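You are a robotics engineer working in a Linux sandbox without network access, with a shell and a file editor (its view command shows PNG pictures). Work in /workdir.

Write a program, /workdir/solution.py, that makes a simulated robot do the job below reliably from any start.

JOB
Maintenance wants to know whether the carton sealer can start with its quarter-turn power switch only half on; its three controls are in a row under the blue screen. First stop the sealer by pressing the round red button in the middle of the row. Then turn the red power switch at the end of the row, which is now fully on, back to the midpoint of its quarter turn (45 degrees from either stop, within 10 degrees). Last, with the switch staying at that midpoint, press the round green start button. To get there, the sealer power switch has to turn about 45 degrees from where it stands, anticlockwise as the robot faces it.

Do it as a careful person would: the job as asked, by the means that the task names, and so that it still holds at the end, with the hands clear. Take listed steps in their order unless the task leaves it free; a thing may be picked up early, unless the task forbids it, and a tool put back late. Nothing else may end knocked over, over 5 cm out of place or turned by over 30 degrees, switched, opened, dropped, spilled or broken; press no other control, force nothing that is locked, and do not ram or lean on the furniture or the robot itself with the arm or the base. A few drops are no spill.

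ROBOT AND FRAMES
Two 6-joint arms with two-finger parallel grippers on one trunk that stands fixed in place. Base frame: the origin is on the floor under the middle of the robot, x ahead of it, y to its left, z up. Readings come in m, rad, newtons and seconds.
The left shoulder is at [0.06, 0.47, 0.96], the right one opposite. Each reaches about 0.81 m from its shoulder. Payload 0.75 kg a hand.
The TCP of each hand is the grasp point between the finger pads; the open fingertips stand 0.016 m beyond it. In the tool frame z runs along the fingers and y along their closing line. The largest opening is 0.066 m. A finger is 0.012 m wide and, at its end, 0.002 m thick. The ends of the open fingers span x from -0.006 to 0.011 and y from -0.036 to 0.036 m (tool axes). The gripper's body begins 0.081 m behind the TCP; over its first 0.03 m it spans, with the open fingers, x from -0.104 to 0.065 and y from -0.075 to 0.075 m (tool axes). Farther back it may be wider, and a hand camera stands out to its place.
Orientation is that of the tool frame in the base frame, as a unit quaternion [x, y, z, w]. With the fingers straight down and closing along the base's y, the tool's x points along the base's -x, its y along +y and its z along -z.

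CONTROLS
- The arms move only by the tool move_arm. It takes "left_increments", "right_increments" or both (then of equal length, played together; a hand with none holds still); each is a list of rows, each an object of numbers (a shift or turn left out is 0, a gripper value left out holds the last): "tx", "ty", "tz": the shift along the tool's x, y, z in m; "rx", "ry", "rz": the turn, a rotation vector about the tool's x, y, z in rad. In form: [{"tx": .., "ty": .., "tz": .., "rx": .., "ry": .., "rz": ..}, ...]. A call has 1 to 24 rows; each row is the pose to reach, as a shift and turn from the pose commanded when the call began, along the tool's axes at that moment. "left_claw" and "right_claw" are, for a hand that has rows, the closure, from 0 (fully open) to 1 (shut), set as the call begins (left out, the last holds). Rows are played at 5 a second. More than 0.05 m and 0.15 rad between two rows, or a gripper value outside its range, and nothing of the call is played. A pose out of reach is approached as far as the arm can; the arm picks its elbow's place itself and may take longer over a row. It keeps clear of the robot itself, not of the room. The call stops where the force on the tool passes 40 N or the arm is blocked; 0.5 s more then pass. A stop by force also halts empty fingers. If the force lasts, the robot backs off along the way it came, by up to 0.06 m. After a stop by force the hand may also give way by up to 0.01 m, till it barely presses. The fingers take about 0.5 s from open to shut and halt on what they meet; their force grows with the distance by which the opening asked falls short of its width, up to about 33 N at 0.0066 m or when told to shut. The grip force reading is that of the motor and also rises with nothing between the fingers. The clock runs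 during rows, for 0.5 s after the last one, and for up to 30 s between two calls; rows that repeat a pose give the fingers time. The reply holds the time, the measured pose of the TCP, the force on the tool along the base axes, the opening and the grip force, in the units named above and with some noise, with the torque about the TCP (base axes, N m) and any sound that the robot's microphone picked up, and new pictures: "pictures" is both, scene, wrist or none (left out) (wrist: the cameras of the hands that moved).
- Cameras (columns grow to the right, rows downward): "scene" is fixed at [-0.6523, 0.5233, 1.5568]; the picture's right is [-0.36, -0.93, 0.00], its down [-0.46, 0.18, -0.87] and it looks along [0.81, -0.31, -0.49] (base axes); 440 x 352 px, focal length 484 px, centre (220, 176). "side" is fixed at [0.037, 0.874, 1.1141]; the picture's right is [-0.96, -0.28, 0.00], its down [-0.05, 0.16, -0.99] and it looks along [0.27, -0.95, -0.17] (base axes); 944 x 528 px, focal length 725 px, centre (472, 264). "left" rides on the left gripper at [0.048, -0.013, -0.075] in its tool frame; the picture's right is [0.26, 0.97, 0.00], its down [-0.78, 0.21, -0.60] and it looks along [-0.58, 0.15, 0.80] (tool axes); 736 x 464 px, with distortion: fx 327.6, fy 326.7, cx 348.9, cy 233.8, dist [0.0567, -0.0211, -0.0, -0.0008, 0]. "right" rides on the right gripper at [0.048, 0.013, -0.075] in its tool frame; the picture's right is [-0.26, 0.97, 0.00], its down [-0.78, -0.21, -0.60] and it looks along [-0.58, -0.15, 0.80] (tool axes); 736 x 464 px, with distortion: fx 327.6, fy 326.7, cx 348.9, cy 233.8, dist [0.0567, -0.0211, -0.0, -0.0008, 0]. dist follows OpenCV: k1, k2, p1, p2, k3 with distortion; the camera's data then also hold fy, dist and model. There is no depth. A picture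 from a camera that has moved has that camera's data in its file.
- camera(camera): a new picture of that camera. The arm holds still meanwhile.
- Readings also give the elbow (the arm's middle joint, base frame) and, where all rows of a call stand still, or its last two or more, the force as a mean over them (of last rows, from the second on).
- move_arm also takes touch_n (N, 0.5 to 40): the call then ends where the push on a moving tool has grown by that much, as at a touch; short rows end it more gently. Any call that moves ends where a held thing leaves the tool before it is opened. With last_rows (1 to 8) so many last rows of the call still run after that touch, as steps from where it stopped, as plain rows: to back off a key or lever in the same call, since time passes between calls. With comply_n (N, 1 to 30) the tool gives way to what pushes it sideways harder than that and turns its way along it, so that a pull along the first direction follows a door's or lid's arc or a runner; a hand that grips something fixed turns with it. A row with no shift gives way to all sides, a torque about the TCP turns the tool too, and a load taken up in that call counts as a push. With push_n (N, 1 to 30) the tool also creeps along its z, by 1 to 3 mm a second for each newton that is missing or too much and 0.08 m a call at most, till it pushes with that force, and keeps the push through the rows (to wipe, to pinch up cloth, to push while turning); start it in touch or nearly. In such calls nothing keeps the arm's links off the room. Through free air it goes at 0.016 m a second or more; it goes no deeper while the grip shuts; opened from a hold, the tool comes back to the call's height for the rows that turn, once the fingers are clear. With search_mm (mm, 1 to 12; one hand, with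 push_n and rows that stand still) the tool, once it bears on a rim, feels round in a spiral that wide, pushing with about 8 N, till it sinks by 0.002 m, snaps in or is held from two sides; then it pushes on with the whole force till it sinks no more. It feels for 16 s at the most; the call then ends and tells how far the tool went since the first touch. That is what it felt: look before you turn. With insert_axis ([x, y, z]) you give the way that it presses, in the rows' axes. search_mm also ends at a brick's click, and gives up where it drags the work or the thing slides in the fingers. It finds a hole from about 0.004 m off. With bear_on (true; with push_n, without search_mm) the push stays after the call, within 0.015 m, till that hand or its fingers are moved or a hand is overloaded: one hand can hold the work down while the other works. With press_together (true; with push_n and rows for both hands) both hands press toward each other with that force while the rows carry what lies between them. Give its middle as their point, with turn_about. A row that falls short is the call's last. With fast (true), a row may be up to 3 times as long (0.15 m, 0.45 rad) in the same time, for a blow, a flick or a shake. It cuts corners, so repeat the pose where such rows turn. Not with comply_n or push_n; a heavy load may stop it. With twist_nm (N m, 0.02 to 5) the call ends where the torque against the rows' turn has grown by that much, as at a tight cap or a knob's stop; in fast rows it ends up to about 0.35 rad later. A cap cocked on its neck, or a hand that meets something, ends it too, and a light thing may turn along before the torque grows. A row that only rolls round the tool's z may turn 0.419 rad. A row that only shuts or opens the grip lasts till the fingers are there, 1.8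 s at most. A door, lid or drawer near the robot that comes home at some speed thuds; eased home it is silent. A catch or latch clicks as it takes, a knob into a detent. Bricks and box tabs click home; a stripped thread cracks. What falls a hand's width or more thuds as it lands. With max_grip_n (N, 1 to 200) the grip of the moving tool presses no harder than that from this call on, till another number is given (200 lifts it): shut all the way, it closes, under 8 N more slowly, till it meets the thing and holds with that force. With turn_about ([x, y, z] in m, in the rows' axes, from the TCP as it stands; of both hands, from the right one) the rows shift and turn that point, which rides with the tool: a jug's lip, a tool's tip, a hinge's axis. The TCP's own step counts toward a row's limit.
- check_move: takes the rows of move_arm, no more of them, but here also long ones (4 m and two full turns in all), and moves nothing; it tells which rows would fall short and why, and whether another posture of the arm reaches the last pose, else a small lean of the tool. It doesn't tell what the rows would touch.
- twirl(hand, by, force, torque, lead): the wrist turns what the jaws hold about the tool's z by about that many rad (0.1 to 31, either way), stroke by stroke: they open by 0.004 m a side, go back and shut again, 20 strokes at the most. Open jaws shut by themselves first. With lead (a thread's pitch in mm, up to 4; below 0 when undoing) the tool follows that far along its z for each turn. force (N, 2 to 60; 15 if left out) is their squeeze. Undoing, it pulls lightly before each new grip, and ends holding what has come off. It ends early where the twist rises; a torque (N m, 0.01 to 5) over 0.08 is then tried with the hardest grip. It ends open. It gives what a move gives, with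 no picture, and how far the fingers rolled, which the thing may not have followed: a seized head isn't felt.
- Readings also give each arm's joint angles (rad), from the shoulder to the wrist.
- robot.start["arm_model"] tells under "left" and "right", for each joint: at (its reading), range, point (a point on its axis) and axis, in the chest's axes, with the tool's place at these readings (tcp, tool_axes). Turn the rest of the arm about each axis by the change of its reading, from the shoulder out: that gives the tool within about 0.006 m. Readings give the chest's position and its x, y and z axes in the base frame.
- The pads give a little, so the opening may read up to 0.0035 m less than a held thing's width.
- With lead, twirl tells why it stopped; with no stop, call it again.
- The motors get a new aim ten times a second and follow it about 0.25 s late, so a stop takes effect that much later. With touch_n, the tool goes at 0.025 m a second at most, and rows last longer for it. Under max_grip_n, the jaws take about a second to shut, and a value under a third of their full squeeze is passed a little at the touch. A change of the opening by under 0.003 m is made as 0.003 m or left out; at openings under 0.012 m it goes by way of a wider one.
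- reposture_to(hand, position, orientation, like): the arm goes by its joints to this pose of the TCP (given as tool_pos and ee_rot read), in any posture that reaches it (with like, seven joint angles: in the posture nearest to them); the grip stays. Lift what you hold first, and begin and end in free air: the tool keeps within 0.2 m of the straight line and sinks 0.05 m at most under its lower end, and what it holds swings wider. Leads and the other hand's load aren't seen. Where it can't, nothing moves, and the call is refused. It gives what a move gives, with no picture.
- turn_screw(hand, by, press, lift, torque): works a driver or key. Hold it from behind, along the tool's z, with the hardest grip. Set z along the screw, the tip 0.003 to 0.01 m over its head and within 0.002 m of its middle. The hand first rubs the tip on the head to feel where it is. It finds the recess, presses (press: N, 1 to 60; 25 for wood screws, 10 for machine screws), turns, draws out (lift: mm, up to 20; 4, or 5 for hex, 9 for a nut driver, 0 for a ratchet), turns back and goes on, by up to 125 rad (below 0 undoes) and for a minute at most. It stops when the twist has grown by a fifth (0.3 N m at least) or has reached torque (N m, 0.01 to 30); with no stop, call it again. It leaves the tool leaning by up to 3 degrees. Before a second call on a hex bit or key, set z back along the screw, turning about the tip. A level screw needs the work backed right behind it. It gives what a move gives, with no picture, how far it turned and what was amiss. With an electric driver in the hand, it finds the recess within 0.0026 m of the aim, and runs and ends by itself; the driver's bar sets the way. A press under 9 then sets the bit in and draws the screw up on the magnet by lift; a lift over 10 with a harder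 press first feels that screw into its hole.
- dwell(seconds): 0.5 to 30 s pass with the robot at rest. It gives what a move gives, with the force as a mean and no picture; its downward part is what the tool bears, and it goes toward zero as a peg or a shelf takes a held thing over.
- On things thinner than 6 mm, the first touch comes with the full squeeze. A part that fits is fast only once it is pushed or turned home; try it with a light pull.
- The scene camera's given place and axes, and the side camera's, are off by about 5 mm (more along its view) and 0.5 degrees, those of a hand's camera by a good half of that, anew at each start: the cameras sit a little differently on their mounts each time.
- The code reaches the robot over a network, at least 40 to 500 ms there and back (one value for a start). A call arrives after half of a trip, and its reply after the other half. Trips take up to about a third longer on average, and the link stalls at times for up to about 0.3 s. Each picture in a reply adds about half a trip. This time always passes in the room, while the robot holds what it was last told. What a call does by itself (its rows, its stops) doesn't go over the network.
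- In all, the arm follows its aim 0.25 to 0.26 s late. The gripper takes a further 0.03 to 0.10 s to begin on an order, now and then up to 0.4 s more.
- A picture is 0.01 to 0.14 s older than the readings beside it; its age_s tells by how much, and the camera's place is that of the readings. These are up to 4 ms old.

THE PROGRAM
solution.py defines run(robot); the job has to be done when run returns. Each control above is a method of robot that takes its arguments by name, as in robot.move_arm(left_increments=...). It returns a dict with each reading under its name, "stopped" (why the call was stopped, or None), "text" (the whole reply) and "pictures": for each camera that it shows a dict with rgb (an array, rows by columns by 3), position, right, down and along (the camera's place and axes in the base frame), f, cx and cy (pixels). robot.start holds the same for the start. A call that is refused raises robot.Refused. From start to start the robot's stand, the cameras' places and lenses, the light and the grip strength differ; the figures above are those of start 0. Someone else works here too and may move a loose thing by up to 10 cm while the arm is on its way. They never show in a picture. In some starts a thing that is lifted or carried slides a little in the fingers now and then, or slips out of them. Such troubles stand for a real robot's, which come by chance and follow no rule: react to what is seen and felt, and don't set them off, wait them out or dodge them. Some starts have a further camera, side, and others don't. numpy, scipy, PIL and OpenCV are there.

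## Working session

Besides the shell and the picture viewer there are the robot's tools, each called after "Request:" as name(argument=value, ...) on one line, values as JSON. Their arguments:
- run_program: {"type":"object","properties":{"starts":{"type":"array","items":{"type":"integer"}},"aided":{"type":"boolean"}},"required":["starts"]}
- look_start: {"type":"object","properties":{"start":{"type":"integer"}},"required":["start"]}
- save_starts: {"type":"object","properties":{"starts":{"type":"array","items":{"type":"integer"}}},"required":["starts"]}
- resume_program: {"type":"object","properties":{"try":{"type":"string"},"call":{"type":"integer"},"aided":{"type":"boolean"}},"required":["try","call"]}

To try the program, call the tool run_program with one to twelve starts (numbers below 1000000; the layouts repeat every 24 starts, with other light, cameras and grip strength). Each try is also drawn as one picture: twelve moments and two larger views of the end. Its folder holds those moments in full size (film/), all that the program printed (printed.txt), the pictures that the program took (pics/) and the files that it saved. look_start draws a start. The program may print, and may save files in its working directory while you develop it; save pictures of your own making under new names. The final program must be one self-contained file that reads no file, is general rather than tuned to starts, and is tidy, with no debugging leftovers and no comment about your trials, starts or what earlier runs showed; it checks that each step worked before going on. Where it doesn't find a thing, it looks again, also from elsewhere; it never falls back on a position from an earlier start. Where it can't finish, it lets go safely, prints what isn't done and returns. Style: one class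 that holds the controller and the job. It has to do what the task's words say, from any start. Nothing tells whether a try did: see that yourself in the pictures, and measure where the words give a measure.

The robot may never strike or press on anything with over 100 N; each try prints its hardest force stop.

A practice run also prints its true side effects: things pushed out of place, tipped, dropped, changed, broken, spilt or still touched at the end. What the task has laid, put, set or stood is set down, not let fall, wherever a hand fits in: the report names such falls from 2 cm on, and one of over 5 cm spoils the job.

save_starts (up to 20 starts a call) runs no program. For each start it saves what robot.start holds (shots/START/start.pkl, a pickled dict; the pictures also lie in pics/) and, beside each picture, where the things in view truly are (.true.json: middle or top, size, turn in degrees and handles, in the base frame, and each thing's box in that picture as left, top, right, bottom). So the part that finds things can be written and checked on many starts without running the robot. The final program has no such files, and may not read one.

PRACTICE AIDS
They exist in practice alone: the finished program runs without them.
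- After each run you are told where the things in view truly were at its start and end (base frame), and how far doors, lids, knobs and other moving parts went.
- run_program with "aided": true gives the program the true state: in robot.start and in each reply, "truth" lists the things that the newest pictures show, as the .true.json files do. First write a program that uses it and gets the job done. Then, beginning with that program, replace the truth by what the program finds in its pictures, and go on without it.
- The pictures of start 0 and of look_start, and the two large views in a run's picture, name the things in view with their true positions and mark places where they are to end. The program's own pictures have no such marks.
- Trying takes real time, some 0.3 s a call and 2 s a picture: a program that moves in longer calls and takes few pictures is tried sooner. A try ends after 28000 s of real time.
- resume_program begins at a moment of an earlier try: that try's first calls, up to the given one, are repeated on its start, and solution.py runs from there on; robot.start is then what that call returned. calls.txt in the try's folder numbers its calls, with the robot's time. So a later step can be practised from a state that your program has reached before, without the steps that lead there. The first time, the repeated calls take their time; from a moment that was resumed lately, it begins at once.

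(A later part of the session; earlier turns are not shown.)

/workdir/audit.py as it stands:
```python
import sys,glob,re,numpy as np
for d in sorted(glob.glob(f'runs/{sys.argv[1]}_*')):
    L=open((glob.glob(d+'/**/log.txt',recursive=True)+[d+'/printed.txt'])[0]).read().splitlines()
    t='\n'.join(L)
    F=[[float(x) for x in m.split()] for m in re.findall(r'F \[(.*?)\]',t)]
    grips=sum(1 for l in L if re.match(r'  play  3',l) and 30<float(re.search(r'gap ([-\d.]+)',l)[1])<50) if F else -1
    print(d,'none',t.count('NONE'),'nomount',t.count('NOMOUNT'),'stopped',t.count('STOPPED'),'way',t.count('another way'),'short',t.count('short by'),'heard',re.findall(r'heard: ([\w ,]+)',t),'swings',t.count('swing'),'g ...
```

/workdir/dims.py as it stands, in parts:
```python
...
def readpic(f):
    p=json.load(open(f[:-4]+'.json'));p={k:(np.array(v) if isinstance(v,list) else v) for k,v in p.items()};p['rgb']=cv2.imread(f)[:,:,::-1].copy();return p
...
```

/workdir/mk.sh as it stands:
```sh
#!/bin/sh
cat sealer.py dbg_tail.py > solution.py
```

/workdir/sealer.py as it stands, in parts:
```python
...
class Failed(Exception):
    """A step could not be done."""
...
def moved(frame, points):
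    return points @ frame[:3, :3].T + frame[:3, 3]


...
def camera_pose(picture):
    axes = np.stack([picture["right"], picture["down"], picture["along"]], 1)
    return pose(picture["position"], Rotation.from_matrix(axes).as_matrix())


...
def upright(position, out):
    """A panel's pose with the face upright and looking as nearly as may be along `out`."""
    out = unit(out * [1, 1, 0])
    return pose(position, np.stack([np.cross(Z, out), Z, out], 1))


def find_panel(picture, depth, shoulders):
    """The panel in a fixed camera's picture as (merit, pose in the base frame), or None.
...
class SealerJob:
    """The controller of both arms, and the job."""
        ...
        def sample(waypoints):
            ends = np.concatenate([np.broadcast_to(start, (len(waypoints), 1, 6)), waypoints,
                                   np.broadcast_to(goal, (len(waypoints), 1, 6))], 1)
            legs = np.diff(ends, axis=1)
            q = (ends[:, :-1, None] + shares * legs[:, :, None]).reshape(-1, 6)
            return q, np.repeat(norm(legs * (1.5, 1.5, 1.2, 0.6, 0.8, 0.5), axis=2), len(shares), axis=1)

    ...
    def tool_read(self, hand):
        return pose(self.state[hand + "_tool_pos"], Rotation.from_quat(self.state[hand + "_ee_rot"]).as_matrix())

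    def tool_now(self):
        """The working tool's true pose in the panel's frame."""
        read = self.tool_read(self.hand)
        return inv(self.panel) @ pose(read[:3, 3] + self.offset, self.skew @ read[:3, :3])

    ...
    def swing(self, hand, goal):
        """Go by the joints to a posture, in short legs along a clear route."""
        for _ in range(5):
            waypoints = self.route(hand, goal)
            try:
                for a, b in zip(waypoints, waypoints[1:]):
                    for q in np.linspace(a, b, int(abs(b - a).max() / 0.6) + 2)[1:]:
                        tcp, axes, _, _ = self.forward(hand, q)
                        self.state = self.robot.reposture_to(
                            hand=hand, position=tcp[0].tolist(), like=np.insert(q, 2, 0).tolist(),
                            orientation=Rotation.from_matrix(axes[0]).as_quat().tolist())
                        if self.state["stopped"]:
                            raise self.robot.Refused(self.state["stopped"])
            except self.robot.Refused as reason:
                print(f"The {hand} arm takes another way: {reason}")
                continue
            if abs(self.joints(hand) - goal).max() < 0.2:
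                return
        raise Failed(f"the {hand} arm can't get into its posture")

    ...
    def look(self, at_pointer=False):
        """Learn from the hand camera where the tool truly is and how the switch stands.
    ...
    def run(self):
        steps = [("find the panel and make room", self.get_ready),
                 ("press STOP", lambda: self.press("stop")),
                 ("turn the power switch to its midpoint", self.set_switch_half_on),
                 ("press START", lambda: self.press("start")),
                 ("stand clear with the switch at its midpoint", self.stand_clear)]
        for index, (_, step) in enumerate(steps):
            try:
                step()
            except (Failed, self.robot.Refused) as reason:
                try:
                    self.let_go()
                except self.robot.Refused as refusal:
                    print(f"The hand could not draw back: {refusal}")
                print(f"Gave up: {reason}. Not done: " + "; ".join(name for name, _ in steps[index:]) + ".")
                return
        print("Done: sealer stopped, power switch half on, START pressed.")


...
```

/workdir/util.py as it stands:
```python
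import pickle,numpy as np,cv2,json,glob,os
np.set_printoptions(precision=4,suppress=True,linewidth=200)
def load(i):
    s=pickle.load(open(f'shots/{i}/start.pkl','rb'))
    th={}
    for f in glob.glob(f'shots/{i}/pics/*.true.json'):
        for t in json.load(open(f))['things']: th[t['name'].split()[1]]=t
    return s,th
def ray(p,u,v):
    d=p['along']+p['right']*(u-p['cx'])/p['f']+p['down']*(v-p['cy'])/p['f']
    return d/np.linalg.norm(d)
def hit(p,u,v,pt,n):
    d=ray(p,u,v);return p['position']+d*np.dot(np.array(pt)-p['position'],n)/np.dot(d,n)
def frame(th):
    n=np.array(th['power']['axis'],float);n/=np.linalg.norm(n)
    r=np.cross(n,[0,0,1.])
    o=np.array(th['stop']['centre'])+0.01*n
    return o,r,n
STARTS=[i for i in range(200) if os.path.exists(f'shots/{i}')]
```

Request:
run_program(starts=[34,37,41,49,52,58,61,63,65,76,69,46])

```text
start 34: the program ran to its end; ended at 109 s after 85 calls; force stops 0; side effects: none; picture: runs/018_start34/film.png
truly, at the start (base frame, m): sealer stop button middle [0.309, 0.315, 0.885], slid to -0.0 (shut 0.0, open 0.004); sealer power switch middle [0.305, 0.208, 0.885], turned to 90.0 degrees (shut 0.0, open 90.0); sealer start button middle [0.309, 0.418, 0.885], slid to -0.0 (shut 0.0, open 0.004)
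truly, at the end (base frame, m): sealer stop button middle [0.309, 0.315, 0.885], slid to -0.0 (shut 0.0, open 0.004); sealer power switch middle [0.305, 0.208, 0.885], turned to 44.6 degrees (shut 0.0, open 90.0); sealer start button middle [0.309, 0.418, 0.885], slid to -0.0 (shut 0.0, open 0.004)
truly, parts that move: sealer stop button slides from 0 (shut) to 4 (open) mm: -0 at the start, -0 to 4 on the way, -0 at the end; sealer power switch turns from 0 (shut) to 90 (open) degrees: 90 at the start, 44.6 to 90 on the way, 44.6 at the end; sealer start button slides from 0 (shut) to 4 (open) mm: -0 at the start, -0 to 4 on the way, -0 at the end
Done: sealer stopped, power switch half on, START pressed.

start 37: the program ran to its end; ended at 99 s after 90 calls; force stops 0; side effects: none; picture: runs/018_start37/film.png
truly, at the start (base frame, m): sealer stop button middle [0.309, 0.315, 0.885], slid to -0.0 (shut 0.0, open 0.004); sealer power switch middle [0.305, 0.208, 0.885], turned to 90.0 degrees (shut 0.0, open 90.0); sealer start button middle [0.309, 0.418, 0.885], slid to -0.0 (shut 0.0, open 0.004)
truly, at the end (base frame, m): sealer stop button middle [0.309, 0.315, 0.885], slid to -0.0 (shut 0.0, open 0.004); sealer power switch middle [0.305, 0.208, 0.885], turned to 43.9 degrees (shut 0.0, open 90.0); sealer start button middle [0.309, 0.418, 0.885], slid to -0.0 (shut 0.0, open 0.004)
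truly, parts that move: sealer stop button slides from 0 (shut) to 4 (open) mm: -0 at the start, -0 to 4 on the way, -0 at the end; sealer power switch turns from 0 (shut) to 90 (open) degrees: 90 at the start, 43.9 to 90 on the way, 43.9 at the end; sealer start button slides from 0 (shut) to 4 (open) mm: -0 at the start, -0 to 4 on the way, -0 at the end
Done: sealer stopped, power switch half on, START pressed.

start 41: the program ran to its end; ended at 112 s after 86 calls; force stops 0; side effects: none; picture: runs/018_start41/film.png
truly, at the start (base frame, m): sealer stop button middle [0.309, 0.315, 0.885], slid to -0.0 (shut 0.0, open 0.004); sealer power switch middle [0.305, 0.208, 0.885], turned to 90.0 degrees (shut 0.0, open 90.0); sealer start button middle [0.309, 0.418, 0.885], slid to -0.0 (shut 0.0, open 0.004)
truly, at the end (base frame, m): sealer stop button middle [0.309, 0.315, 0.885], slid to -0.0 (shut 0.0, open 0.004); sealer power switch middle [0.305, 0.208, 0.885], turned to 46.1 degrees (shut 0.0, open 90.0); sealer start button middle [0.309, 0.418, 0.885], slid to -0.0 (shut 0.0, open 0.004)
truly, parts that move: sealer stop button slides from 0 (shut) to 4 (open) mm: -0 at the start, -0 to 4 on the way, -0 at the end; sealer power switch turns from 0 (shut) to 90 (open) degrees: 90 at the start, 46.1 to 90 on the way, 46.1 at the end; sealer start button slides from 0 (shut) to 4 (open) mm: -0 at the start, -0 to 4 on the way, -0 at the end
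Done: sealer stopped, power switch half on, START pressed.

start 49: the program ran to its end; ended at 110 s after 89 calls; force stops 0; side effects: none; picture: runs/018_start49/film.png
truly, at the start (base frame, m): sealer stop button middle [0.309, 0.315, 0.885], slid to -0.0 (shut 0.0, open 0.004); sealer power switch middle [0.305, 0.208, 0.885], turned to 90.0 degrees (shut 0.0, open 90.0); sealer start button middle [0.309, 0.418, 0.885], slid to -0.0 (shut 0.0, open 0.004)
truly, at the end (base frame, m): sealer stop button middle [0.309, 0.315, 0.885], slid to -0.0 (shut 0.0, open 0.004); sealer power switch middle [0.305, 0.208, 0.885], turned to 44.9 degrees (shut 0.0, open 90.0); sealer start button middle [0.309, 0.418, 0.885], slid to -0.0 (shut 0.0, open 0.004)
truly, parts that move: sealer stop button slides from 0 (shut) to 4 (open) mm: -0 at the start, -0 to 4 on the way, -0 at the end; sealer power switch turns from 0 (shut) to 90 (open) degrees: 90 at the start, 44.8 to 90 on the way, 44.9 at the end; sealer start button slides from 0 (shut) to 4 (open) mm: -0 at the start, -0 to 4 on the way, -0 at the end
Done: sealer stopped, power switch half on, START pressed.

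start 52: the program ran to its end; ended at 97 s after 88 calls; force stops 0; side effects: none; picture: runs/018_start52/film.png
truly, at the start (base frame, m): sealer stop button middle [0.309, 0.315, 0.885], slid to -0.0 (shut 0.0, open 0.004); sealer power switch middle [0.305, 0.208, 0.885], turned to 90.0 degrees (shut 0.0, open 90.0); sealer start button middle [0.309, 0.418, 0.885], slid to -0.0 (shut 0.0, open 0.004)
truly, at the end (base frame, m): sealer stop button middle [0.309, 0.315, 0.885], slid to -0.0 (shut 0.0, open 0.004); sealer power switch middle [0.305, 0.208, 0.885], turned to 45.5 degrees (shut 0.0, open 90.0); sealer start button middle [0.309, 0.418, 0.885], slid to -0.0 (shut 0.0, open 0.004)
truly, parts that move: sealer stop button slides from 0 (shut) to 4 (open) mm: -0 at the start, -0 to 4 on the way, -0 at the end; sealer power switch turns from 0 (shut) to 90 (open) degrees: 90 at the start, 45.5 to 90 on the way, 45.5 at the end; sealer start button slides from 0 (shut) to 4 (open) mm: -0 at the start, -0 to 4 on the way, -0 at the end
Done: sealer stopped, power switch half on, START pressed.

start 58: the program ran to its end; ended at 101 s after 86 calls; force stops 0; side effects: none; picture: runs/018_start58/film.png
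truly, at the start (base frame, m): sealer stop button middle [0.309, 0.315, 0.885], slid to -0.0 (shut 0.0, open 0.004); sealer power switch middle [0.305, 0.208, 0.885], turned to 90.0 degrees (shut 0.0, open 90.0); sealer start button middle [0.309, 0.418, 0.885], slid to -0.0 (shut 0.0, open 0.004)
truly, at the end (base frame, m): sealer stop button middle [0.309, 0.315, 0.885], slid to -0.0 (shut 0.0, open 0.004); sealer power switch middle [0.305, 0.208, 0.885], turned to 45.1 degrees (shut 0.0, open 90.0); sealer start button middle [0.309, 0.418, 0.885], slid to -0.0 (shut 0.0, open 0.004)
truly, parts that move: sealer stop button slides from 0 (shut) to 4 (open) mm: -0 at the start, -0 to 4 on the way, -0 at the end; sealer power switch turns from 0 (shut) to 90 (open) degrees: 90 at the start, 45.1 to 90 on the way, 45.1 at the end; sealer start button slides from 0 (shut) to 4 (open) mm: -0 at the start, -0 to 4 on the way, -0 at the end
Done: sealer stopped, power switch half on, START pressed.

start 61: the program ran to its end; ended at 122 s after 91 calls; force stops 0; side effects: none; picture: runs/018_start61/film.png
truly, at the start (base frame, m): sealer stop button middle [0.309, 0.315, 0.885], slid to -0.0 (shut 0.0, open 0.004); sealer power switch middle [0.305, 0.208, 0.885], turned to 90.0 degrees (shut 0.0, open 90.0); sealer start button middle [0.309, 0.418, 0.885], slid to -0.0 (shut 0.0, open 0.004)
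truly, at the end (base frame, m): sealer stop button middle [0.309, 0.315, 0.885], slid to -0.0 (shut 0.0, open 0.004); sealer power switch middle [0.305, 0.208, 0.885], turned to 43.9 degrees (shut 0.0, open 90.0); sealer start button middle [0.309, 0.418, 0.885], slid to -0.0 (shut 0.0, open 0.004)
truly, parts that move: sealer stop button slides from 0 (shut) to 4 (open) mm: -0 at the start, -0 to 4 on the way, -0 at the end; sealer power switch turns from 0 (shut) to 90 (open) degrees: 90 at the start, 43.9 to 90 on the way, 43.9 at the end; sealer start button slides from 0 (shut) to 4 (open) mm: -0 at the start, -0 to 4 on the way, -0 at the end
Done: sealer stopped, power switch half on, START pressed.

start 63: the program ran to its end; ended at 120 s after 90 calls; force stops 0; side effects: none; picture: runs/018_start63/film.png
truly, at the start (base frame, m): sealer stop button middle [0.309, 0.315, 0.885], slid to -0.0 (shut 0.0, open 0.004); sealer power switch middle [0.305, 0.208, 0.885], turned to 90.0 degrees (shut 0.0, open 90.0); sealer start button middle [0.309, 0.418, 0.885], slid to -0.0 (shut 0.0, open 0.004)
truly, at the end (base frame, m): sealer stop button middle [0.309, 0.315, 0.885], slid to -0.0 (shut 0.0, open 0.004); sealer power switch middle [0.305, 0.208, 0.885], turned to 45.1 degrees (shut 0.0, open 90.0); sealer start button middle [0.309, 0.418, 0.885], slid to -0.0 (shut 0.0, open 0.004)
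truly, parts that move: sealer stop button slides from 0 (shut) to 4 (open) mm: -0 at the start, -0 to 4 on the way, -0 at the end; sealer power switch turns from 0 (shut) to 90 (open) degrees: 90 at the start, 45.1 to 90 on the way, 45.1 at the end; sealer start button slides from 0 (shut) to 4 (open) mm: -0 at the start, -0 to 4 on the way, -0 at the end
Done: sealer stopped, power switch half on, START pressed.

start 65: the program ran to its end; ended at 114 s after 89 calls; force stops 0; side effects: none; picture: runs/018_start65/film.png
truly, at the start (base frame, m): sealer stop button middle [0.309, 0.315, 0.885], slid to -0.0 (shut 0.0, open 0.004); sealer power switch middle [0.305, 0.208, 0.885], turned to 90.0 degrees (shut 0.0, open 90.0); sealer start button middle [0.309, 0.418, 0.885], slid to -0.0 (shut 0.0, open 0.004)
truly, at the end (base frame, m): sealer stop button middle [0.309, 0.315, 0.885], slid to -0.0 (shut 0.0, open 0.004); sealer power switch middle [0.305, 0.208, 0.885], turned to 44.6 degrees (shut 0.0, open 90.0); sealer start button middle [0.309, 0.418, 0.885], slid to -0.0 (shut 0.0, open 0.004)
truly, parts that move: sealer stop button slides from 0 (shut) to 4 (open) mm: -0 at the start, -0 to 4 on the way, -0 at the end; sealer power switch turns from 0 (shut) to 90 (open) degrees: 90 at the start, 44.6 to 90 on the way, 44.6 at the end; sealer start button slides from 0 (shut) to 4 (open) mm: -0 at the start, -0 to 4 on the way, -0 at the end
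Done: sealer stopped, power switch half on, START pressed.

start 76: the program ran to its end; ended at 121 s after 87 calls; force stops 0; side effects: none; picture: runs/018_start76/film.png
truly, at the start (base frame, m): sealer stop button middle [0.309, 0.315, 0.885], slid to -0.0 (shut 0.0, open 0.004); sealer power switch middle [0.305, 0.208, 0.885], turned to 90.0 degrees (shut 0.0, open 90.0); sealer start button middle [0.309, 0.418, 0.885], slid to -0.0 (shut 0.0, open 0.004)
truly, at the end (base frame, m): sealer stop button middle [0.309, 0.315, 0.885], slid to -0.0 (shut 0.0, open 0.004); sealer power switch middle [0.305, 0.208, 0.885], turned to 46.5 degrees (shut 0.0, open 90.0); sealer start button middle [0.309, 0.418, 0.885], slid to -0.0 (shut 0.0, open 0.004)
truly, parts that move: sealer stop button slides from 0 (shut) to 4 (open) mm: -0 at the start, -0 to 4 on the way, -0 at the end; sealer power switch turns from 0 (shut) to 90 (open) degrees: 90 at the start, 46.5 to 90 on the way, 46.5 at the end; sealer start button slides from 0 (shut) to 4 (open) mm: -0 at the start, -0 to 4 on the way, -0 at the end
Done: sealer stopped, power switch half on, START pressed.

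start 69: the program ran to its end; ended at 105 s after 87 calls; force stops 0; side effects: none; picture: runs/018_start69/film.png
truly, at the start (base frame, m): sealer stop button middle [0.477, -0.031, 0.885], slid to -0.0 (shut 0.0, open 0.004); sealer power switch middle [0.398, -0.104, 0.885], turned to 90.0 degrees (shut 0.0, open 90.0); sealer start button middle [0.549, 0.041, 0.885], slid to -0.0 (shut 0.0, open 0.004)
truly, at the end (base frame, m): sealer stop button middle [0.477, -0.031, 0.885], slid to -0.0 (shut 0.0, open 0.004); sealer power switch middle [0.398, -0.104, 0.885], turned to 44.8 degrees (shut 0.0, open 90.0); sealer start button middle [0.549, 0.041, 0.885], slid to -0.0 (shut 0.0, open 0.004)
truly, parts that move: sealer stop button slides from 0 (shut) to 4 (open) mm: -0 at the start, -0 to 4 on the way, -0 at the end; sealer power switch turns from 0 (shut) to 90 (open) degrees: 90 at the start, 44.8 to 90 on the way, 44.8 at the end; sealer start button slides from 0 (shut) to 4 (open) mm: -0 at the start, -0 to 4 on the way, -0 at the end
Done: sealer stopped, power switch half on, START pressed.

start 46: the program ran to its end; ended at 121 s after 99 calls; force stops 0; side effects: none; picture: runs/018_start46/film.png
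truly, at the start (base frame, m): sealer stop button middle [0.409, 0.065, 0.885], slid to -0.0 (shut 0.0, open 0.004); sealer power switch middle [0.405, -0.042, 0.885], turned to 90.0 degrees (shut 0.0, open 90.0); sealer start button middle [0.409, 0.168, 0.885], slid to -0.0 (shut 0.0, open 0.004)
truly, at the end (base frame, m): sealer stop button middle [0.409, 0.065, 0.885], slid to -0.0 (shut 0.0, open 0.004); sealer power switch middle [0.405, -0.042, 0.885], turned to 43.8 degrees (shut 0.0, open 90.0); sealer start button middle [0.409, 0.168, 0.885], slid to -0.0 (shut 0.0, open 0.004)
truly, parts that move: sealer stop button slides from 0 (shut) to 4 (open) mm: -0 at the start, -0 to 4 on the way, -0 at the end; sealer power switch turns from 0 (shut) to 90 (open) degrees: 90 at the start, 43.8 to 90 on the way, 43.8 at the end; sealer start button slides from 0 (shut) to 4 (open) mm: -0 at the start, -0 to 4 on the way, -0 at the end
Done: sealer stopped, power switch half on, START pressed.
```

```bash
cd /workdir; python3 audit.py 018; for s in 34 58 65; do grep -A45 -m1 "stands" runs/018_start$s/log.txt | grep -E "look|play  2" | head -12| cut -c1-170; done
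```

```text
runs/018_start34 none 0 nomount 0 stopped 0 way 0 short 0 heard ['click', 'click'] swings 4 grips 1 looks 20 Fmax 24.0 ['45.1', '45.3'] Done: sealer stopped, power sw
runs/018_start37 none 0 nomount 0 stopped 0 way 0 short 0 heard ['click', 'click'] swings 4 grips 1 looks 20 Fmax 24.0 ['45.7', '46.0'] Done: sealer stopped, power sw
runs/018_start41 none 0 nomount 0 stopped 0 way 0 short 0 heard ['click', 'click'] swings 4 grips 1 looks 20 Fmax 24.0 ['43.9', '43.9'] Done: sealer stopped, power sw
runs/018_start46 none 0 nomount 0 stopped 0 way 0 short 0 heard ['click', 'click'] swings 5 grips 1 looks 22 Fmax 25.0 ['46.2', '46.1'] Done: sealer stopped, power sw
runs/018_start49 none 0 nomount 0 stopped 0 way 0 short 0 heard ['click', 'click'] swings 5 grips 1 looks 20 Fmax 29.0 ['45.0', '45.3'] Done: sealer stopped, power sw
runs/018_start52 none 0 nomount 0 stopped 0 way 0 short 0 heard ['click', 'click'] swings 4 grips 1 looks 21 Fmax 21.0 ['44.3', '44.5'] Done: sealer stopped, power sw
runs/018_start58 none 0 nomount 0 stopped 0 way 0 short 0 heard ['click', 'click'] swings 5 grips 1 looks 20 Fmax 20.0 ['44.9', '44.8'] Done: sealer stopped, power sw
runs/018_start61 none 0 nomount 0 stopped 0 way 0 short 0 heard ['click', 'click'] swings 5 grips 1 looks 20 Fmax 21.0 ['46.1', '45.9'] Done: sealer stopped, power sw
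runs/018_start63 none 0 nomount 0 stopped 0 way 0 short 0 heard ['click', 'click'] swings 5 grips 1 looks 21 Fmax 27.0 ['44.7', '44.7'] Done: sealer stopped, power sw
runs/018_start65 none 0 nomount 0 stopped 0 way 0 short 0 heard ['click', 'click'] swings 4 grips 1 looks 20 Fmax 26.0 ['45.1', '45.4'] Done: sealer stopped, power sw
runs/018_start69 none 0 nomount 0 stopped 0 way 0 short 0 heard ['click', 'click'] swings 5 grips 1 looks 21 Fmax 30.0 ['45.5', '45.5'] Done: sealer stopped, power sw
runs/018_start76 none 0 nomount 0 stopped 0 way 0 short 0 heard ['click', 'click'] swings 4 grips 1 looks 21 Fmax 26.0 ['43.5', '43.5'] Done: sealer stopped, power sw
   look  ok t=76.6 tip [-82.9  31.4  47.2] p30.5 y25.6 r-0.6 off [  0.8 -14.3   8.2] skew [ 2.5 -1.5 -3. ] ang 45.3 0.89 0.47 0.00 0.22 0.00 
   look  ok t=78.7 tip [-85.   27.1  60.1] p31.0 y26.9 r-1.1 off [  0.8 -15.6   8.5] skew [ 2.3 -1.1 -2.5] ang 45.3 1.00 0.59 0.00 0.22 0.00 
   lookN ok t=81.1 tip [-104.6   -2.2   33. ] p31.5 y26.6 r-0.8 off [  1.4 -15.6   6.2] skew [ 1.9 -1.  -2.9] ang 45.3 0.98 0.00 0.00 0.25 0.00 
  play  2 [-0.8 -0.7  1.1] [-0. -0.  0.] -> tip [-104.7   -2.4   19.3] p31.2 y27.1 r-2.5 F [-6.   1.9  8.2] gap 0.0  
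  play  2 [-0.8 -0.7  1.1] [-0. -0.  0.] -> tip [-104.7   -2.2   17.7] p31.3 y27.1 r-2.4 F [-5.   4.4 10.7] gap 0.0  
  play  2 [-0.8 -0.7  1.2] [-0. -0.  0.] -> tip [-104.5   -2.5   17. ] p31.4 y27.2 r-2.4 F [-6.2  5.3 11.7] gap 0.0  
  play  2 [-0.8 -0.7  1.2] [-0. -0.  0.] -> tip [-104.6   -2.2   15.2] p31.4 y27.2 r-2.4 F [-6.   6.  12.9] gap 0.0  ['heard: click']
  play  2 [-0.8 -0.6  1.2] [-0. -0.  0.] -> tip [-104.6   -2.5   14.4] p31.4 y27.2 r-2.4 F [-5.   9.3 21.3] gap 0.0  
   look  ok t=104.4 tip [103.4  19.2  68.9] p28.8 y-0.3 r-0.3 off [ -6.1 -15.6   5.6] skew [ 1.6 -2.9 -3.3] ang 45.5 0.64 1.00 1.00 0.58 1.00 
   look  ok t=106.5 tip [106.3  23.6  58. ] p28.8 y-0.2 r-1.2 off [ -5.9 -15.6   6.2] skew [ 1.7 -2.7 -3.3] ang 45.4 0.42 1.00 1.00 0.53 1.00 
   look  ok t=109.0 tip [105.3  43.6  92.6] p29.1 y0.1 r0.5 off [ -6.4 -14.3   5.6] skew [ 1.4 -3.7 -3.2] ang 45.5 1.00 1.00 1.00 0.56 1.00 
   look  ok t=71.8 tip [-86.5  32.8  46.1] p30.6 y20.2 r-1.1 off [  2.3 -14.3   6.9] skew [ 2.1 -2.2 -4.4] ang 45.0 1.00 0.71 0.00 0.20 0.00 
   look  ok t=73.8 tip [-88.5  26.7  62.3] p30.3 y21.1 r-1.5 off [  2.  -15.7   6.7] skew [ 2.  -2.2 -3.9] ang 45.0 1.00 0.96 0.00 0.20 0.00 
   lookN ok t=76.0 tip [-101.5   -3.2   30.4] p30.5 y20.3 r-1.8 off [  2.5 -16.3   3.9] skew [ 1.9 -2.  -4.7] ang 45.0 1.00 0.51 0.00 0.30 0.00 
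  play  2 [-0.8 -0.6  1.2] [-0. -0.  0.] -> tip [-102.5    0.    19.3] p30.8 y20.5 r-1.3 F [-0.9 -7.6  7.8] gap 0.0  
  play  2 [-0.8 -0.6  1.2] [-0. -0.  0.] -> tip [-102.5    0.2   17.9] p31.0 y20.5 r-1.1 F [-2.1 -5.3  9.2] gap 0.0  
  play  2 [-0.8 -0.6  1.2] [-0. -0.  0.] -> tip [-102.6    0.2   16.2] p30.9 y20.3 r-0.9 F [ 3.7 -5.8  4.5] gap 0.0  ['heard: click']
  play  2 [-0.8 -0.5  1.2] [-0. -0.  0.] -> tip [-102.1    0.6   15. ] p30.8 y20.0 r-0.7 F [ 2.  -0.8 13.9] gap 0.0  
   look  ok t=96.3 tip [101.8  19.3  69.7] p29.2 y-0.2 r0.4 off [ -5.8 -15.    3.7] skew [ 1.1 -3.5 -4.5] ang 44.8 0.82 1.00 1.00 0.58 1.00 
   look  ok t=98.1 tip [107.8  23.5  58.3] p28.6 y0.5 r0.1 off [ -5.8 -15.4   3.7] skew [ 1.2 -3.6 -4.3] ang 44.9 0.52 1.00 1.00 0.56 1.00 
   look  ok t=100.4 tip [103.2  38.3  92.9] p29.5 y0.7 r-1.0 off [ -6.3 -14.    3.4] skew [ 0.9 -4.1 -4.4] ang 45.0 0.87 1.00 1.00 0.56 1.00 
   look  ok t=81.7 tip [-76.8  34.   52.4] p36.2 y25.2 r0.8 off [ 7.3 -4.5  7.8] skew [ 0.8  1.5 -0.8] ang 45.4 1.00 0.75 0.00 0.12 0.00 
   look  ok t=83.7 tip [-84.9  30.5  58.1] p36.0 y24.5 r1.6 off [ 7.2 -3.6  7.4] skew [ 0.7  1.  -1.4] ang 45.4 1.00 0.66 0.00 0.31 0.00 
   lookN ok t=86.0 tip [-102.4    0.4   32.7] p36.2 y24.3 r1.9 off [ 6.  -3.3  6.5] skew [ 0.8  1.2 -1.4] ang 45.4 1.00 0.00 0.00 0.17 0.00 
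  play  2 [-0.8 -0.7  1.1] [-0. -0.  0.] -> tip [-103.5   -1.8   19.1] p36.4 y24.6 r0.9 F [-9.   3.2  9.7] gap 0.0  
  play  2 [-0.8 -0.6  1.1] [-0. -0.  0.] -> tip [-103.5   -1.8   18.6] p36.4 y24.7 r1.0 F [-7.3  3.1 11.5] gap 0.0  
  play  2 [-0.8 -0.6  1.2] [-0. -0.  0.] -> tip [-103.4   -1.7   17.1] p36.4 y24.8 r1.0 F [-6.3  3.6 12.1] gap 0.0  
  play  2 [-0.8 -0.6  1.2] [-0.  0.  0.] -> tip [-103.8   -1.8   15.4] p36.5 y24.6 r1.1 F [-3.3  2.5 14.2] gap 0.0  ['heard: click']
  play  2 [-0.8 -0.6  1.2] [-0.  0.  0.] -> tip [-103.9   -1.9   15. ] p36.4 y24.7 r1.2 F [-3.6  8.6 20. ] gap 0.0  
   look  ok t=109.0 tip [103.3  18.2  62.5] p29.2 y0.2 r-0.7 off [ 4.6 -2.8  5.1] skew [ 0.8 -0.3 -1.5] ang 45.2 0.90 1.00 1.00 0.54 1.00 
   look  ok t=111.1 tip [108.1  23.7  56.5] p29.0 y0.3 r-1.0 off [ 4.6 -2.9  5.6] skew [ 0.8 -0.1 -1.6] ang 45.3 0.72 1.00 1.00 0.53 1.00 
   look  ok t=113.5 tip [105.7  44.1  91.4] p30.7 y0.2 r-0.4 off [ 5.  -3.   7.6] skew [ 0.7  0.9 -1.7] ang 45.6 1.00 1.00 1.00 0.53 1.00 
```

View /workdir/runs/018_start58/film.png

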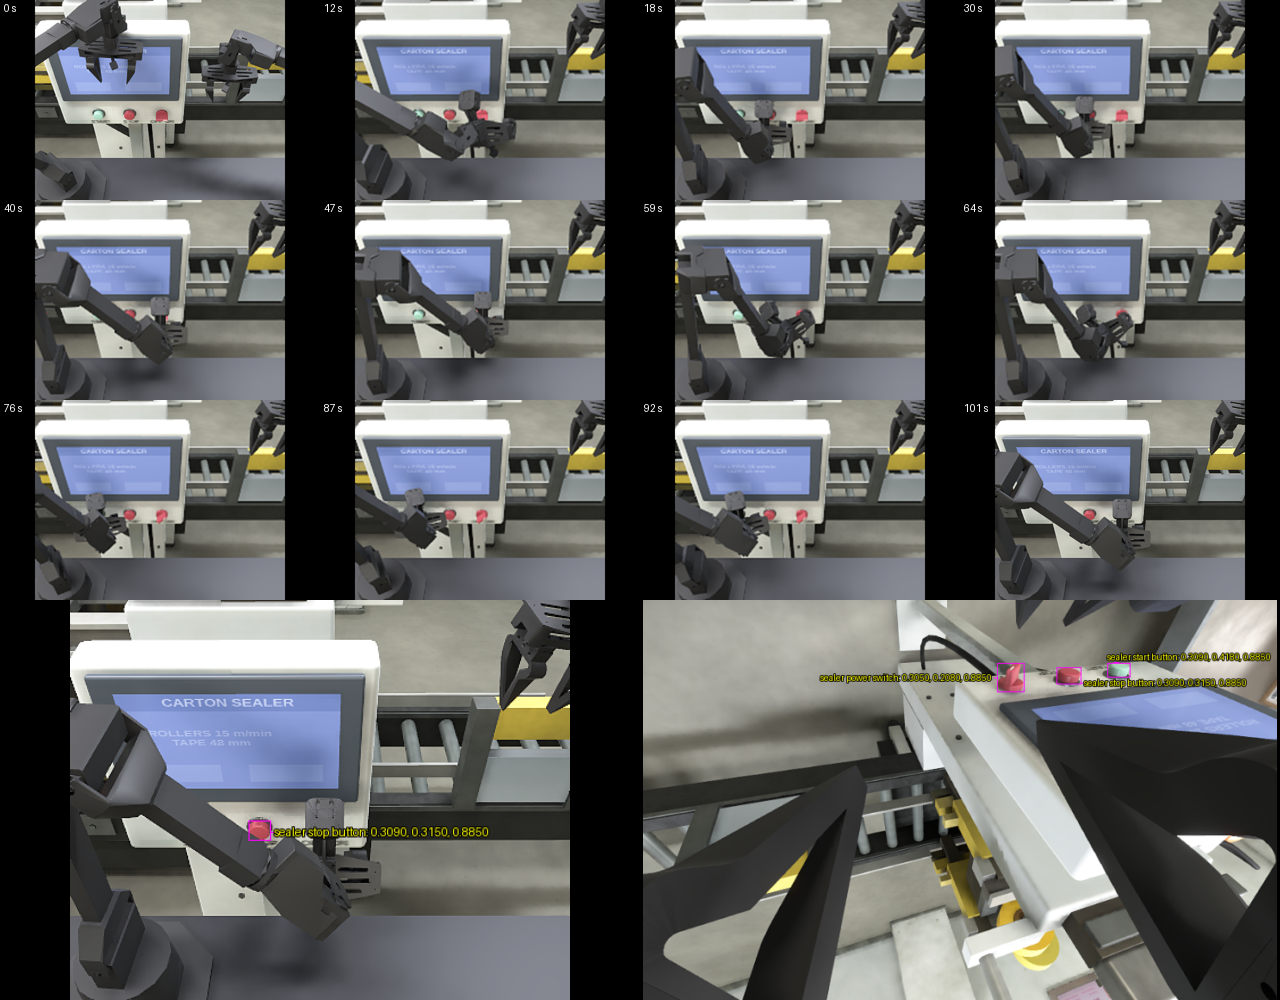

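```bash
cd /workdir; cp sealer.py sealer_v5.py; python3 - <<'E'
s=open('sealer.py').read()
def rep(old,new):
    global s
    assert s.count(old)==1,(s.count(old),old); s=s.replace(old,new)
rep('''                            raise self.robot.Refused(self.state["stopped"])
            except self.robot.Refused as reason:''','''                            raise Failed(self.state["stopped"])
            except (Failed, self.robot.Refused) as reason:''')
rep('''                except self.robot.Refused as refusal:
                    print(f"The hand could not draw back: {refusal}")''','''                except (Failed, self.robot.Refused) as hindrance:
                    print(f"The hand could not draw back: {hindrance}")''')
open('sealer.py','w').write(s)
E
cat > t_fuzz.py <<'E'
import glob,copy,warnings,numpy as np,sealer as S,cv2,traceback
from dims import readpic
from util import load,frame
from numpy.linalg import inv
from scipy.spatial.transform import Rotation
warnings.simplefilter('error')
rng=np.random.default_rng(0)
class Rb:
    class Refused(Exception):pass
s,th=load(58);o,r,n=frame(th);rb=Rb();rb.start=s
def variants(p):
    im=p['rgb'];h,w,_=im.shape
    yield 'black',im*0
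    yield 'white',im*0+255
    yield 'noise',rng.integers(0,256,im.shape).astype(np.uint8)
    yield 'blobs',cv2.resize(rng.integers(0,256,(h//30,w//30,3)).astype(np.uint8),(w,h),interpolation=cv2.INTER_CUBIC)
    for k,c in (('red',(200,30,30)),('green',(60,170,90)),('blue',(130,150,240))): yield k,np.full_like(im,1)*np.array(c,np.uint8)
    yield 'flip',im[:,::-1].copy()
    yield 'upside',im[::-1].copy()
    yield 'dark',(im*.55).astype(np.uint8)
    yield 'bright',np.clip(im*1.35,0,255).astype(np.uint8)
    yield 'warm',np.clip(im*[1.08,1,.88],0,255).astype(np.uint8)
    yield 'cold',np.clip(im*[.9,1,1.08],0,255).astype(np.uint8)
    yield 'greenish',np.clip(im*[.96,1.04,.96],0,255).astype(np.uint8)
    yield 'blur',cv2.GaussianBlur(im,(0,0),1.5)
    yield 'grain',np.clip(im+rng.normal(size=im.shape)*8,0,255).astype(np.uint8)
sh=np.array([[.06,.47,.96],[.06,-.47,.96]])
for c in ('scene','side'):
    out=c+': '
    for name,im in variants(s['pictures'][c]):
        e=None
        for d in S.COLOUR_DEPTHS: e=e or S.find_panel(dict(s['pictures'][c],rgb=im),d,sh)
        out+=f"{name} {'-' if e is None else round(np.linalg.norm(e[1][:3,3]-o)*1000)} | "
    print(out)
gm=inv(S.SealerJob(rb).tool_read('left'))@S.camera_pose(s['pictures']['left'])
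fs=sorted(glob.glob('runs/018_start58/pics/*_left.png'))[1:]
j=S.SealerJob(rb);j.hand='left';j.panel=S.upright(o,-n)
for k,f in enumerate(fs):
    p=readpic(f);T=S.camera_pose(p)@inv(gm);j.state=dict(s);j.state['left_tool_pos']=T[:3,3];j.state['left_ee_rot']=Rotation.from_matrix(T[:3,:3]).as_quat()
    j.near_panel=k>0 and S.moved(j.tool_now(),S.TIP)[2]<.045
    before=copy.copy(j);rb.camera=lambda camera:{'pictures':{'left':p}};j.look();ref=j.tool_now()
    if k%2: continue
    out=f'{k} {"N" if j.near_panel else " "} '
    for name,im in variants(p):
        b=copy.copy(before);rb.camera=lambda camera:{'pictures':{'left':dict(p,rgb=im)}}
        try: out+=f"{name} {round(np.linalg.norm((b.tool_now()-ref)[:3,3])*1000) if b.look() else '-'}"+(f"/{np.degrees(b.angle-j.angle):.0f}" if abs(b.angle-j.angle)>.02 and b.sighted and b.offset is not before.offset else '')+' | '
        except Exception: traceback.print_exc()
    print(out)
E
python3 t_fuzz.py
```

```text
scene: black - | white - | noise - | blobs - | red - | green - | blue - | flip 91 | upside - | dark 9 | bright 8 | warm 7 | cold 7 | greenish 7 | blur 6 | grain 7 | 
side: black - | white - | noise - | blobs - | red - | green - | blue - | flip - | upside - | dark 2 | bright 4 | warm 2 | cold 5 | greenish 4 | blur 2 | grain 3 | 
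0   black - | white - | noise - | blobs - | red - | green - | blue - | flip - | upside - | dark 2 | bright 0 | warm 1 | cold 0 | greenish 0 | blur 0 | grain 0 | 
2 N black - | white - | noise - | blobs - | red - | green - | blue - | flip 14 | upside 33 | dark 2 | bright 0 | warm 1 | cold 0 | greenish 0 | blur 0 | grain 0 | 
4   black - | white - | noise - | blobs - | red - | green - | blue - | flip - | upside - | dark 2 | bright 0 | warm 0 | cold 0 | greenish 0 | blur 0 | grain 1 | 
6 N black - | white - | noise - | blobs - | red - | green - | blue - | flip 5/28 | upside 12 | dark 1 | bright 0 | warm 0 | cold 0 | greenish 0 | blur 0 | grain 0 | 
8 N black - | white - | noise - | blobs - | red - | green - | blue - | flip 13 | upside 21 | dark 9 | bright 0 | warm 0 | cold 0 | greenish 0 | blur 0 | grain 0 | 
10 N black - | white - | noise - | blobs - | red - | green - | blue - | flip 10/-15 | upside 20/-15 | dark 5 | bright 0 | warm 0 | cold 0 | greenish 0 | blur 0 | grain 0 | 
12 N black - | white - | noise - | blobs - | red - | green - | blue - | flip 10/-14 | upside 20/-14 | dark 7 | bright 0 | warm 1 | cold 0 | greenish 0 | blur 0 | grain 0 | 
14   black - | white - | noise - | blobs - | red - | green - | blue - | flip - | upside - | dark 3 | bright 0 | warm 1 | cold 0 | greenish 0 | blur 0 | grain 0 | 
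16 N black - | white - | noise - | blobs - | red - | green - | blue - | flip 27 | upside 30 | dark 5 | bright 0 | warm 1 | cold 0 | greenish 0 | blur 0 | grain 0 | 
18   black - | white - | noise - | blobs - | red - | green - | blue - | flip - | upside - | dark 7 | bright 0 | warm 0 | cold 0 | greenish 0 | blur 1 | grain 0 | Exception ignored in: <_io.FileIO name='shots/58/start.pkl' mode='rb' closefd=True>
Traceback (most recent call last):
  File "/workdir/util.py", line 4, in load
    s=pickle.load(open(f'shots/{i}/start.pkl','rb'))
ResourceWarning: unclosed file <_io.BufferedReader name='shots/58/start.pkl'>
Exception ignored in: <_io.FileIO name='shots/58/pics/000_side.true.json' mode='rb' closefd=True>
Traceback (most recent call last):
  File "/workdir/util.py", line 7, in load
    for t in json.load(open(f))['things']: th[t['name'].split()[1]]=t
ResourceWarning: unclosed file <_io.TextIOWrapper name='shots/58/pics/000_side.true.json' mode='r' encoding='UTF-8'>
Exception ignored in: <_io.FileIO name='shots/58/pics/000_scene.true.json' mode='rb' closefd=True>
Traceback (most recent call last):
  File "/workdir/util.py", line 7, in load
    for t in json.load(open(f))['things']: th[t['name'].split()[1]]=t
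ResourceWarning: unclosed file <_io.TextIOWrapper name='shots/58/pics/000_scene.true.json' mode='r' encoding='UTF-8'>
Exception ignored in: <_io.FileIO name='shots/58/pics/000_right.true.json' mode='rb' closefd=True>
Traceback (most recent call last):
  File "/workdir/util.py", line 7, in load
    for t in json.load(open(f))['things']: th[t['name'].split()[1]]=t
ResourceWarning: unclosed file <_io.TextIOWrapper name='shots/58/pics/000_right.true.json' mode='r' encoding='UTF-8'>
Exception ignored in: <_io.FileIO name='shots/58/pics/000_left.true.json' mode='rb' closefd=True>
Traceback (most recent call last):
  File "/workdir/util.py", line 7, in load
    for t in json.load(open(f))['things']: th[t['name'].split()[1]]=t
ResourceWarning: unclosed file <_io.TextIOWrapper name='shots/58/pics/000_left.true.json' mode='r' encoding='UTF-8'>
Exception ignored in: <_io.FileIO name='runs/018_start58/pics/013_left.json' mode='rb' closefd=True>
Traceback (most recent call last):
  File "/workdir/dims.py", line 5, in readpic
    p=json.load(open(f[:-4]+'.json'));p={k:(np.array(v) if isinstance(v,list) else v) for k,v in p.items()};p['rgb']=cv2.imread(f)[:,:,::-1].copy();return p
ResourceWarning: unclosed file <_io.TextIOWrapper name='runs/018_start58/pics/013_left.json' mode='r' encoding='UTF-8'>
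Exception ignored in: <_io.FileIO name='runs/018_start58/pics/015_left.json' mode='rb' closefd=True>
Traceback (most recent call last):
  File "/workdir/dims.py", line 5, in readpic
    p=json.load(open(f[:-4]+'.json'));p={k:(np.array(v) if isinstance(v,list) else v) for k,v in p.items()};p['rgb']=cv2.imread(f)[:,:,::-1].copy();return p
ResourceWarning: unclosed file <_io.TextIOWrapper name='runs/018_start58/pics/015_left.json' mode='r' encoding='UTF-8'>
Exception ignored in: <_io.FileIO name='runs/018_start58/pics/018_left.json' mode='rb' closefd=True>
Traceback (most recent call last):
  File "/workdir/dims.py", line 5, in readpic
    p=json.load(open(f[:-4]+'.json'));p={k:(np.array(v) if isinstance(v,list) else v) for k,v in p.items()};p['rgb']=cv2.imread(f)[:,:,::-1].copy();return p
ResourceWarning: unclosed file <_io.TextIOWrapper name='runs/018_start58/pics/018_left.json' mode='r' encoding='UTF-8'>
Exception ignored in: <_io.FileIO name='runs/018_start58/pics/040_left.json' mode='rb' closefd=True>
Traceback (most recent call last):
  File "/workdir/dims.py", line 5, in readpic
    p=json.load(open(f[:-4]+'.json'));p={k:(np.array(v) if isinstance(v,list) else v) for k,v in p.items()};p['rgb']=cv2.imread(f)[:,:,::-1].copy();return p
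ResourceWarning: unclosed file <_io.TextIOWrapper name='runs/018_start58/pics/040_left.json' mode='r' encoding='UTF-8'>
Exception ignored in: <_io.FileIO name='runs/018_start58/pics/042_left.json' mode='rb' closefd=True>
Traceback (most recent call last):
  File "/workdir/dims.py", line 5, in readpic
    p=json.load(open(f[:-4]+'.json'));p={k:(np.array(v) if isinstance(v,list) else v) for k,v in p.items()};p['rgb']=cv2.imread(f)[:,:,::-1].copy();return p
ResourceWarning: unclosed file <_io.TextIOWrapper name='runs/018_start58/pics/042_left.json' mode='r' encoding='UTF-8'>
Exception ignored in: <_io.FileIO name='runs/018_start58/pics/043_left.json' mode='rb' closefd=True>
Traceback (most recent call last):
  File "/workdir/dims.py", line 5, in readpic
    p=json.load(open(f[:-4]+'.json'));p={k:(np.array(v) if isinstance(v,list) else v) for k,v in p.items()};p['rgb']=cv2.imread(f)[:,:,::-1].copy();return p
ResourceWarning: unclosed file <_io.TextIOWrapper name='runs/018_start58/pics/043_left.json' mode='r' encoding='UTF-8'>
Exception ignored in: <_io.FileIO name='runs/018_start58/pics/045_left.json' mode='rb' closefd=True>
Traceback (most recent call last):
  File "/workdir/dims.py", line 5, in readpic
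    p=json.load(open(f[:-4]+'.json'));p={k:(np.array(v) if isinstance(v,list) else v) for k,v in p.items()};p['rgb']=cv2.imread(f)[:,:,::-1].copy();return p
ResourceWarning: unclosed file <_io.TextIOWrapper name='runs/018_start58/pics/045_left.json' mode='r' encoding='UTF-8'>
Exception ignored in: <_io.FileIO name='runs/018_start58/pics/048_left.json' mode='rb' closefd=True>
Traceback (most recent call last):
  File "/workdir/dims.py", line 5, in readpic
    p=json.load(open(f[:-4]+'.json'));p={k:(np.array(v) if isinstance(v,list) else v) for k,v in p.items()};p['rgb']=cv2.imread(f)[:,:,::-1].copy();return p
ResourceWarning: unclosed file <_io.TextIOWrapper name='runs/018_start58/pics/048_left.json' mode='r' encoding='UTF-8'>
Exception ignored in: <_io.FileIO name='runs/018_start58/pics/050_left.json' mode='rb' closefd=True>
Traceback (most recent call last):
  File "/workdir/dims.py", line 5, in readpic
    p=json.load(open(f[:-4]+'.json'));p={k:(np.array(v) if isinstance(v,list) else v) for k,v in p.items()};p['rgb']=cv2.imread(f)[:,:,::-1].copy();return p
ResourceWarning: unclosed file <_io.TextIOWrapper name='runs/018_start58/pics/050_left.json' mode='r' encoding='UTF-8'>
Exception ignored in: <_io.FileIO name='runs/018_start58/pics/052_left.json' mode='rb' closefd=True>
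Traceback (most recent call last):
  File "/workdir/dims.py", line 5, in readpic
    p=json.load(open(f[:-4]+'.json'));p={k:(np.array(v) if isinstance(v,list) else v) for k,v in p.items()};p['rgb']=cv2.imread(f)[:,:,::-1].copy();return p
ResourceWarning: unclosed file <_io.TextIOWrapper name='runs/018_start58/pics/052_left.json' mode='r' encoding='UTF-8'>
Exception ignored in: <_io.FileIO name='runs/018_start58/pics/055_left.json' mode='rb' closefd=True>
Traceback (most recent call last):
  File "/workdir/dims.py", line 5, in readpic
    p=json.load(open(f[:-4]+'.json'));p={k:(np.array(v) if isinstance(v,list) else v) for k,v in p.items()};p['rgb']=cv2.imread(f)[:,:,::-1].copy();return p
ResourceWarning: unclosed file <_io.TextIOWrapper name='runs/018_start58/pics/055_left.json' mode='r' encoding='UTF-8'>
Exception ignored in: <_io.FileIO name='runs/018_start58/pics/057_left.json' mode='rb' closefd=True>
Traceback (most recent call last):
  File "/workdir/dims.py", line 5, in readpic
    p=json.load(open(f[:-4]+'.json'));p={k:(np.array(v) if isinstance(v,list) else v) for k,v in p.items()};p['rgb']=cv2.imread(f)[:,:,::-1].copy();return p
ResourceWarning: unclosed file <_io.TextIOWrapper name='runs/018_start58/pics/057_left.json' mode='r' encoding='UTF-8'>
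Exception ignored in: <_io.FileIO name='runs/018_start58/pics/059_left.json' mode='rb' closefd=True>
Traceback (most recent call last):
  File "/workdir/dims.py", line 5, in readpic
    p=json.load(open(f[:-4]+'.json'));p={k:(np.array(v) if isinstance(v,list) else v) for k,v in p.items()};p['rgb']=cv2.imread(f)[:,:,::-1].copy();return p
ResourceWarning: unclosed file <_io.TextIOWrapper name='runs/018_start58/pics/059_left.json' mode='r' encoding='UTF-8'>
Exception ignored in: <_io.FileIO name='runs/018_start58/pics/067_left.json' mode='rb' closefd=True>
Traceback (most recent call last):
  File "/workdir/dims.py", line 5, in readpic
    p=json.load(open(f[:-4]+'.json'));p={k:(np.array(v) if isinstance(v,list) else v) for k,v in p.items()};p['rgb']=cv2.imread(f)[:,:,::-1].copy();return p
ResourceWarning: unclosed file <_io.TextIOWrapper name='runs/018_start58/pics/067_left.json' mode='r' encoding='UTF-8'>
Exception ignored in: <_io.FileIO name='runs/018_start58/pics/074_left.json' mode='rb' closefd=True>
Traceback (most recent call last):
  File "/workdir/dims.py", line 5, in readpic
    p=json.load(open(f[:-4]+'.json'));p={k:(np.array(v) if isinstance(v,list) else v) for k,v in p.items()};p['rgb']=cv2.imread(f)[:,:,::-1].copy();return p
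ResourceWarning: unclosed file <_io.TextIOWrapper name='runs/018_start58/pics/074_left.json' mode='r' encoding='UTF-8'>
Exception ignored in: <_io.FileIO name='runs/018_start58/pics/076_left.json' mode='rb' closefd=True>
Traceback (most recent call last):
  File "/workdir/dims.py", line 5, in readpic
    p=json.load(open(f[:-4]+'.json'));p={k:(np.array(v) if isinstance(v,list) else v) for k,v in p.items()};p['rgb']=cv2.imread(f)[:,:,::-1].copy();return p
ResourceWarning: unclosed file <_io.TextIOWrapper name='runs/018_start58/pics/076_left.json' mode='r' encoding='UTF-8'>
Exception ignored in: <_io.FileIO name='runs/018_start58/pics/079_left.json' mode='rb' closefd=True>
Traceback (most recent call last):
  File "/workdir/dims.py", line 5, in readpic
    p=json.load(open(f[:-4]+'.json'));p={k:(np.array(v) if isinstance(v,list) else v) for k,v in p.items()};p['rgb']=cv2.imread(f)[:,:,::-1].copy();return p
ResourceWarning: unclosed file <_io.TextIOWrapper name='runs/018_start58/pics/079_left.json' mode='r' encoding='UTF-8'>
Exception ignored in: <_io.FileIO name='runs/018_start58/pics/098_left.json' mode='rb' closefd=True>
Traceback (most recent call last):
  File "/workdir/dims.py", line 5, in readpic
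    p=json.load(open(f[:-4]+'.json'));p={k:(np.array(v) if isinstance(v,list) else v) for k,v in p.items()};p['rgb']=cv2.imread(f)[:,:,::-1].copy();return p
ResourceWarning: unclosed file <_io.TextIOWrapper name='runs/018_start58/pics/098_left.json' mode='r' encoding='UTF-8'>
Exception ignored in: <_io.FileIO name='runs/018_start58/pics/101_left.json' mode='rb' closefd=True>
Traceback (most recent call last):
  File "/workdir/dims.py", line 5, in readpic
    p=json.load(open(f[:-4]+'.json'));p={k:(np.array(v) if isinstance(v,list) else v) for k,v in p.items()};p['rgb']=cv2.imread(f)[:,:,::-1].copy();return p
ResourceWarning: unclosed file <_io.TextIOWrapper name='runs/018_start58/pics/101_left.json' mode='r' encoding='UTF-8'>
Exception ignored in: <_io.FileIO name='runs/018_start58/pics/103_left.json' mode='rb' closefd=True>
Traceback (most recent call last):
  File "/workdir/dims.py", line 5, in readpic
    p=json.load(open(f[:-4]+'.json'));p={k:(np.array(v) if isinstance(v,list) else v) for k,v in p.items()};p['rgb']=cv2.imread(f)[:,:,::-1].copy();return p
ResourceWarning: unclosed file <_io.TextIOWrapper name='runs/018_start58/pics/103_left.json' mode='r' encoding='UTF-8'>
```

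```bash
cd /workdir; sed -i "s/warnings.simplefilter('error')/warnings.simplefilter('error',RuntimeWarning)/" t_fuzz.py; cat > t_white.py <<'E'
import glob,cv2,numpy as np
out=[]
for d in sorted(glob.glob('runs/01[3468]_*')):
    W=[]
    for f in sorted(glob.glob(d+'/pics/*_left.png'))[1:]:
        im=cv2.GaussianBlur(cv2.imread(f)[:,:,::-1].astype(np.float32),(0,0),.6);sample=im[::4,::4].reshape(-1,3)
        pale = sample[(sample.min(1) > 0.7 * sample.max(1)) & (sample.max(1) < 250)]
        W.append(np.median(pale[pale.min(1) >= np.percentile(pale.min(1), 88)], axis=0).mean())
    out.append((round(min(W)),round(np.median(W)),round(max(W)),d[5:]))
print(sorted(out))
E
python3 t_white.py
```

```text
[(159, 181, 196, '018_start34'), (162, 170, 192, '018_start58'), (162, 185, 209, '014_start73'), (165, 192, 216, '018_start76'), (169, 196, 212, '016_start28'), (171, 196, 213, '018_start61'), (171, 203, 225, '018_start63'), (172, 187, 201, '013_start29'), (172, 203, 215, '018_start46'), (173, 194, 216, '013_start10'), (175, 203, 234, '013_start3'), (177, 207, 216, '016_start9'), (190, 209, 225, '013_start8'), (191, 215, 234, '013_start1'), (193, 218, 225, '016_start7'), (194, 219, 233, '016_start13'), (194, 221, 241, '018_start69'), (196, 221, 235, '016_start39'), (197, 224, 231, '014_start66'), (197, 229, 238, '013_start32'), (198, 222, 231, '018_start52'), (199, 219, 228, '013_start4'), (200, 220, 233, '013_start33'), (201, 224, 235, '016_start17'), (201, 225, 237, '013_start11'), (202, 220, 235, '016_start20'), (204, 221, 239, '013_start25'), (206, 226, 233, '018_start41'), (207, 220, 225, '013_start31'), (207, 229, 235, '014_start12'), (208, 229, 235, '016_start21'), (209, 231, 239, '018_start49'), (211, 228, 235, '016_start62'), (212, 222, 237, '014_start42'), (213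, 226, 234, '016_start55'), (215, 225, 232, '016_start16'), (218, 230, 237, '014_start53'), (221, 232, 239, '016_start14'), (222, 231, 236, '013_start19'), (227, 232, 237, '018_start65'), (230, 237, 241, '014_start47'), (231, 234, 241, '018_start37')]
```

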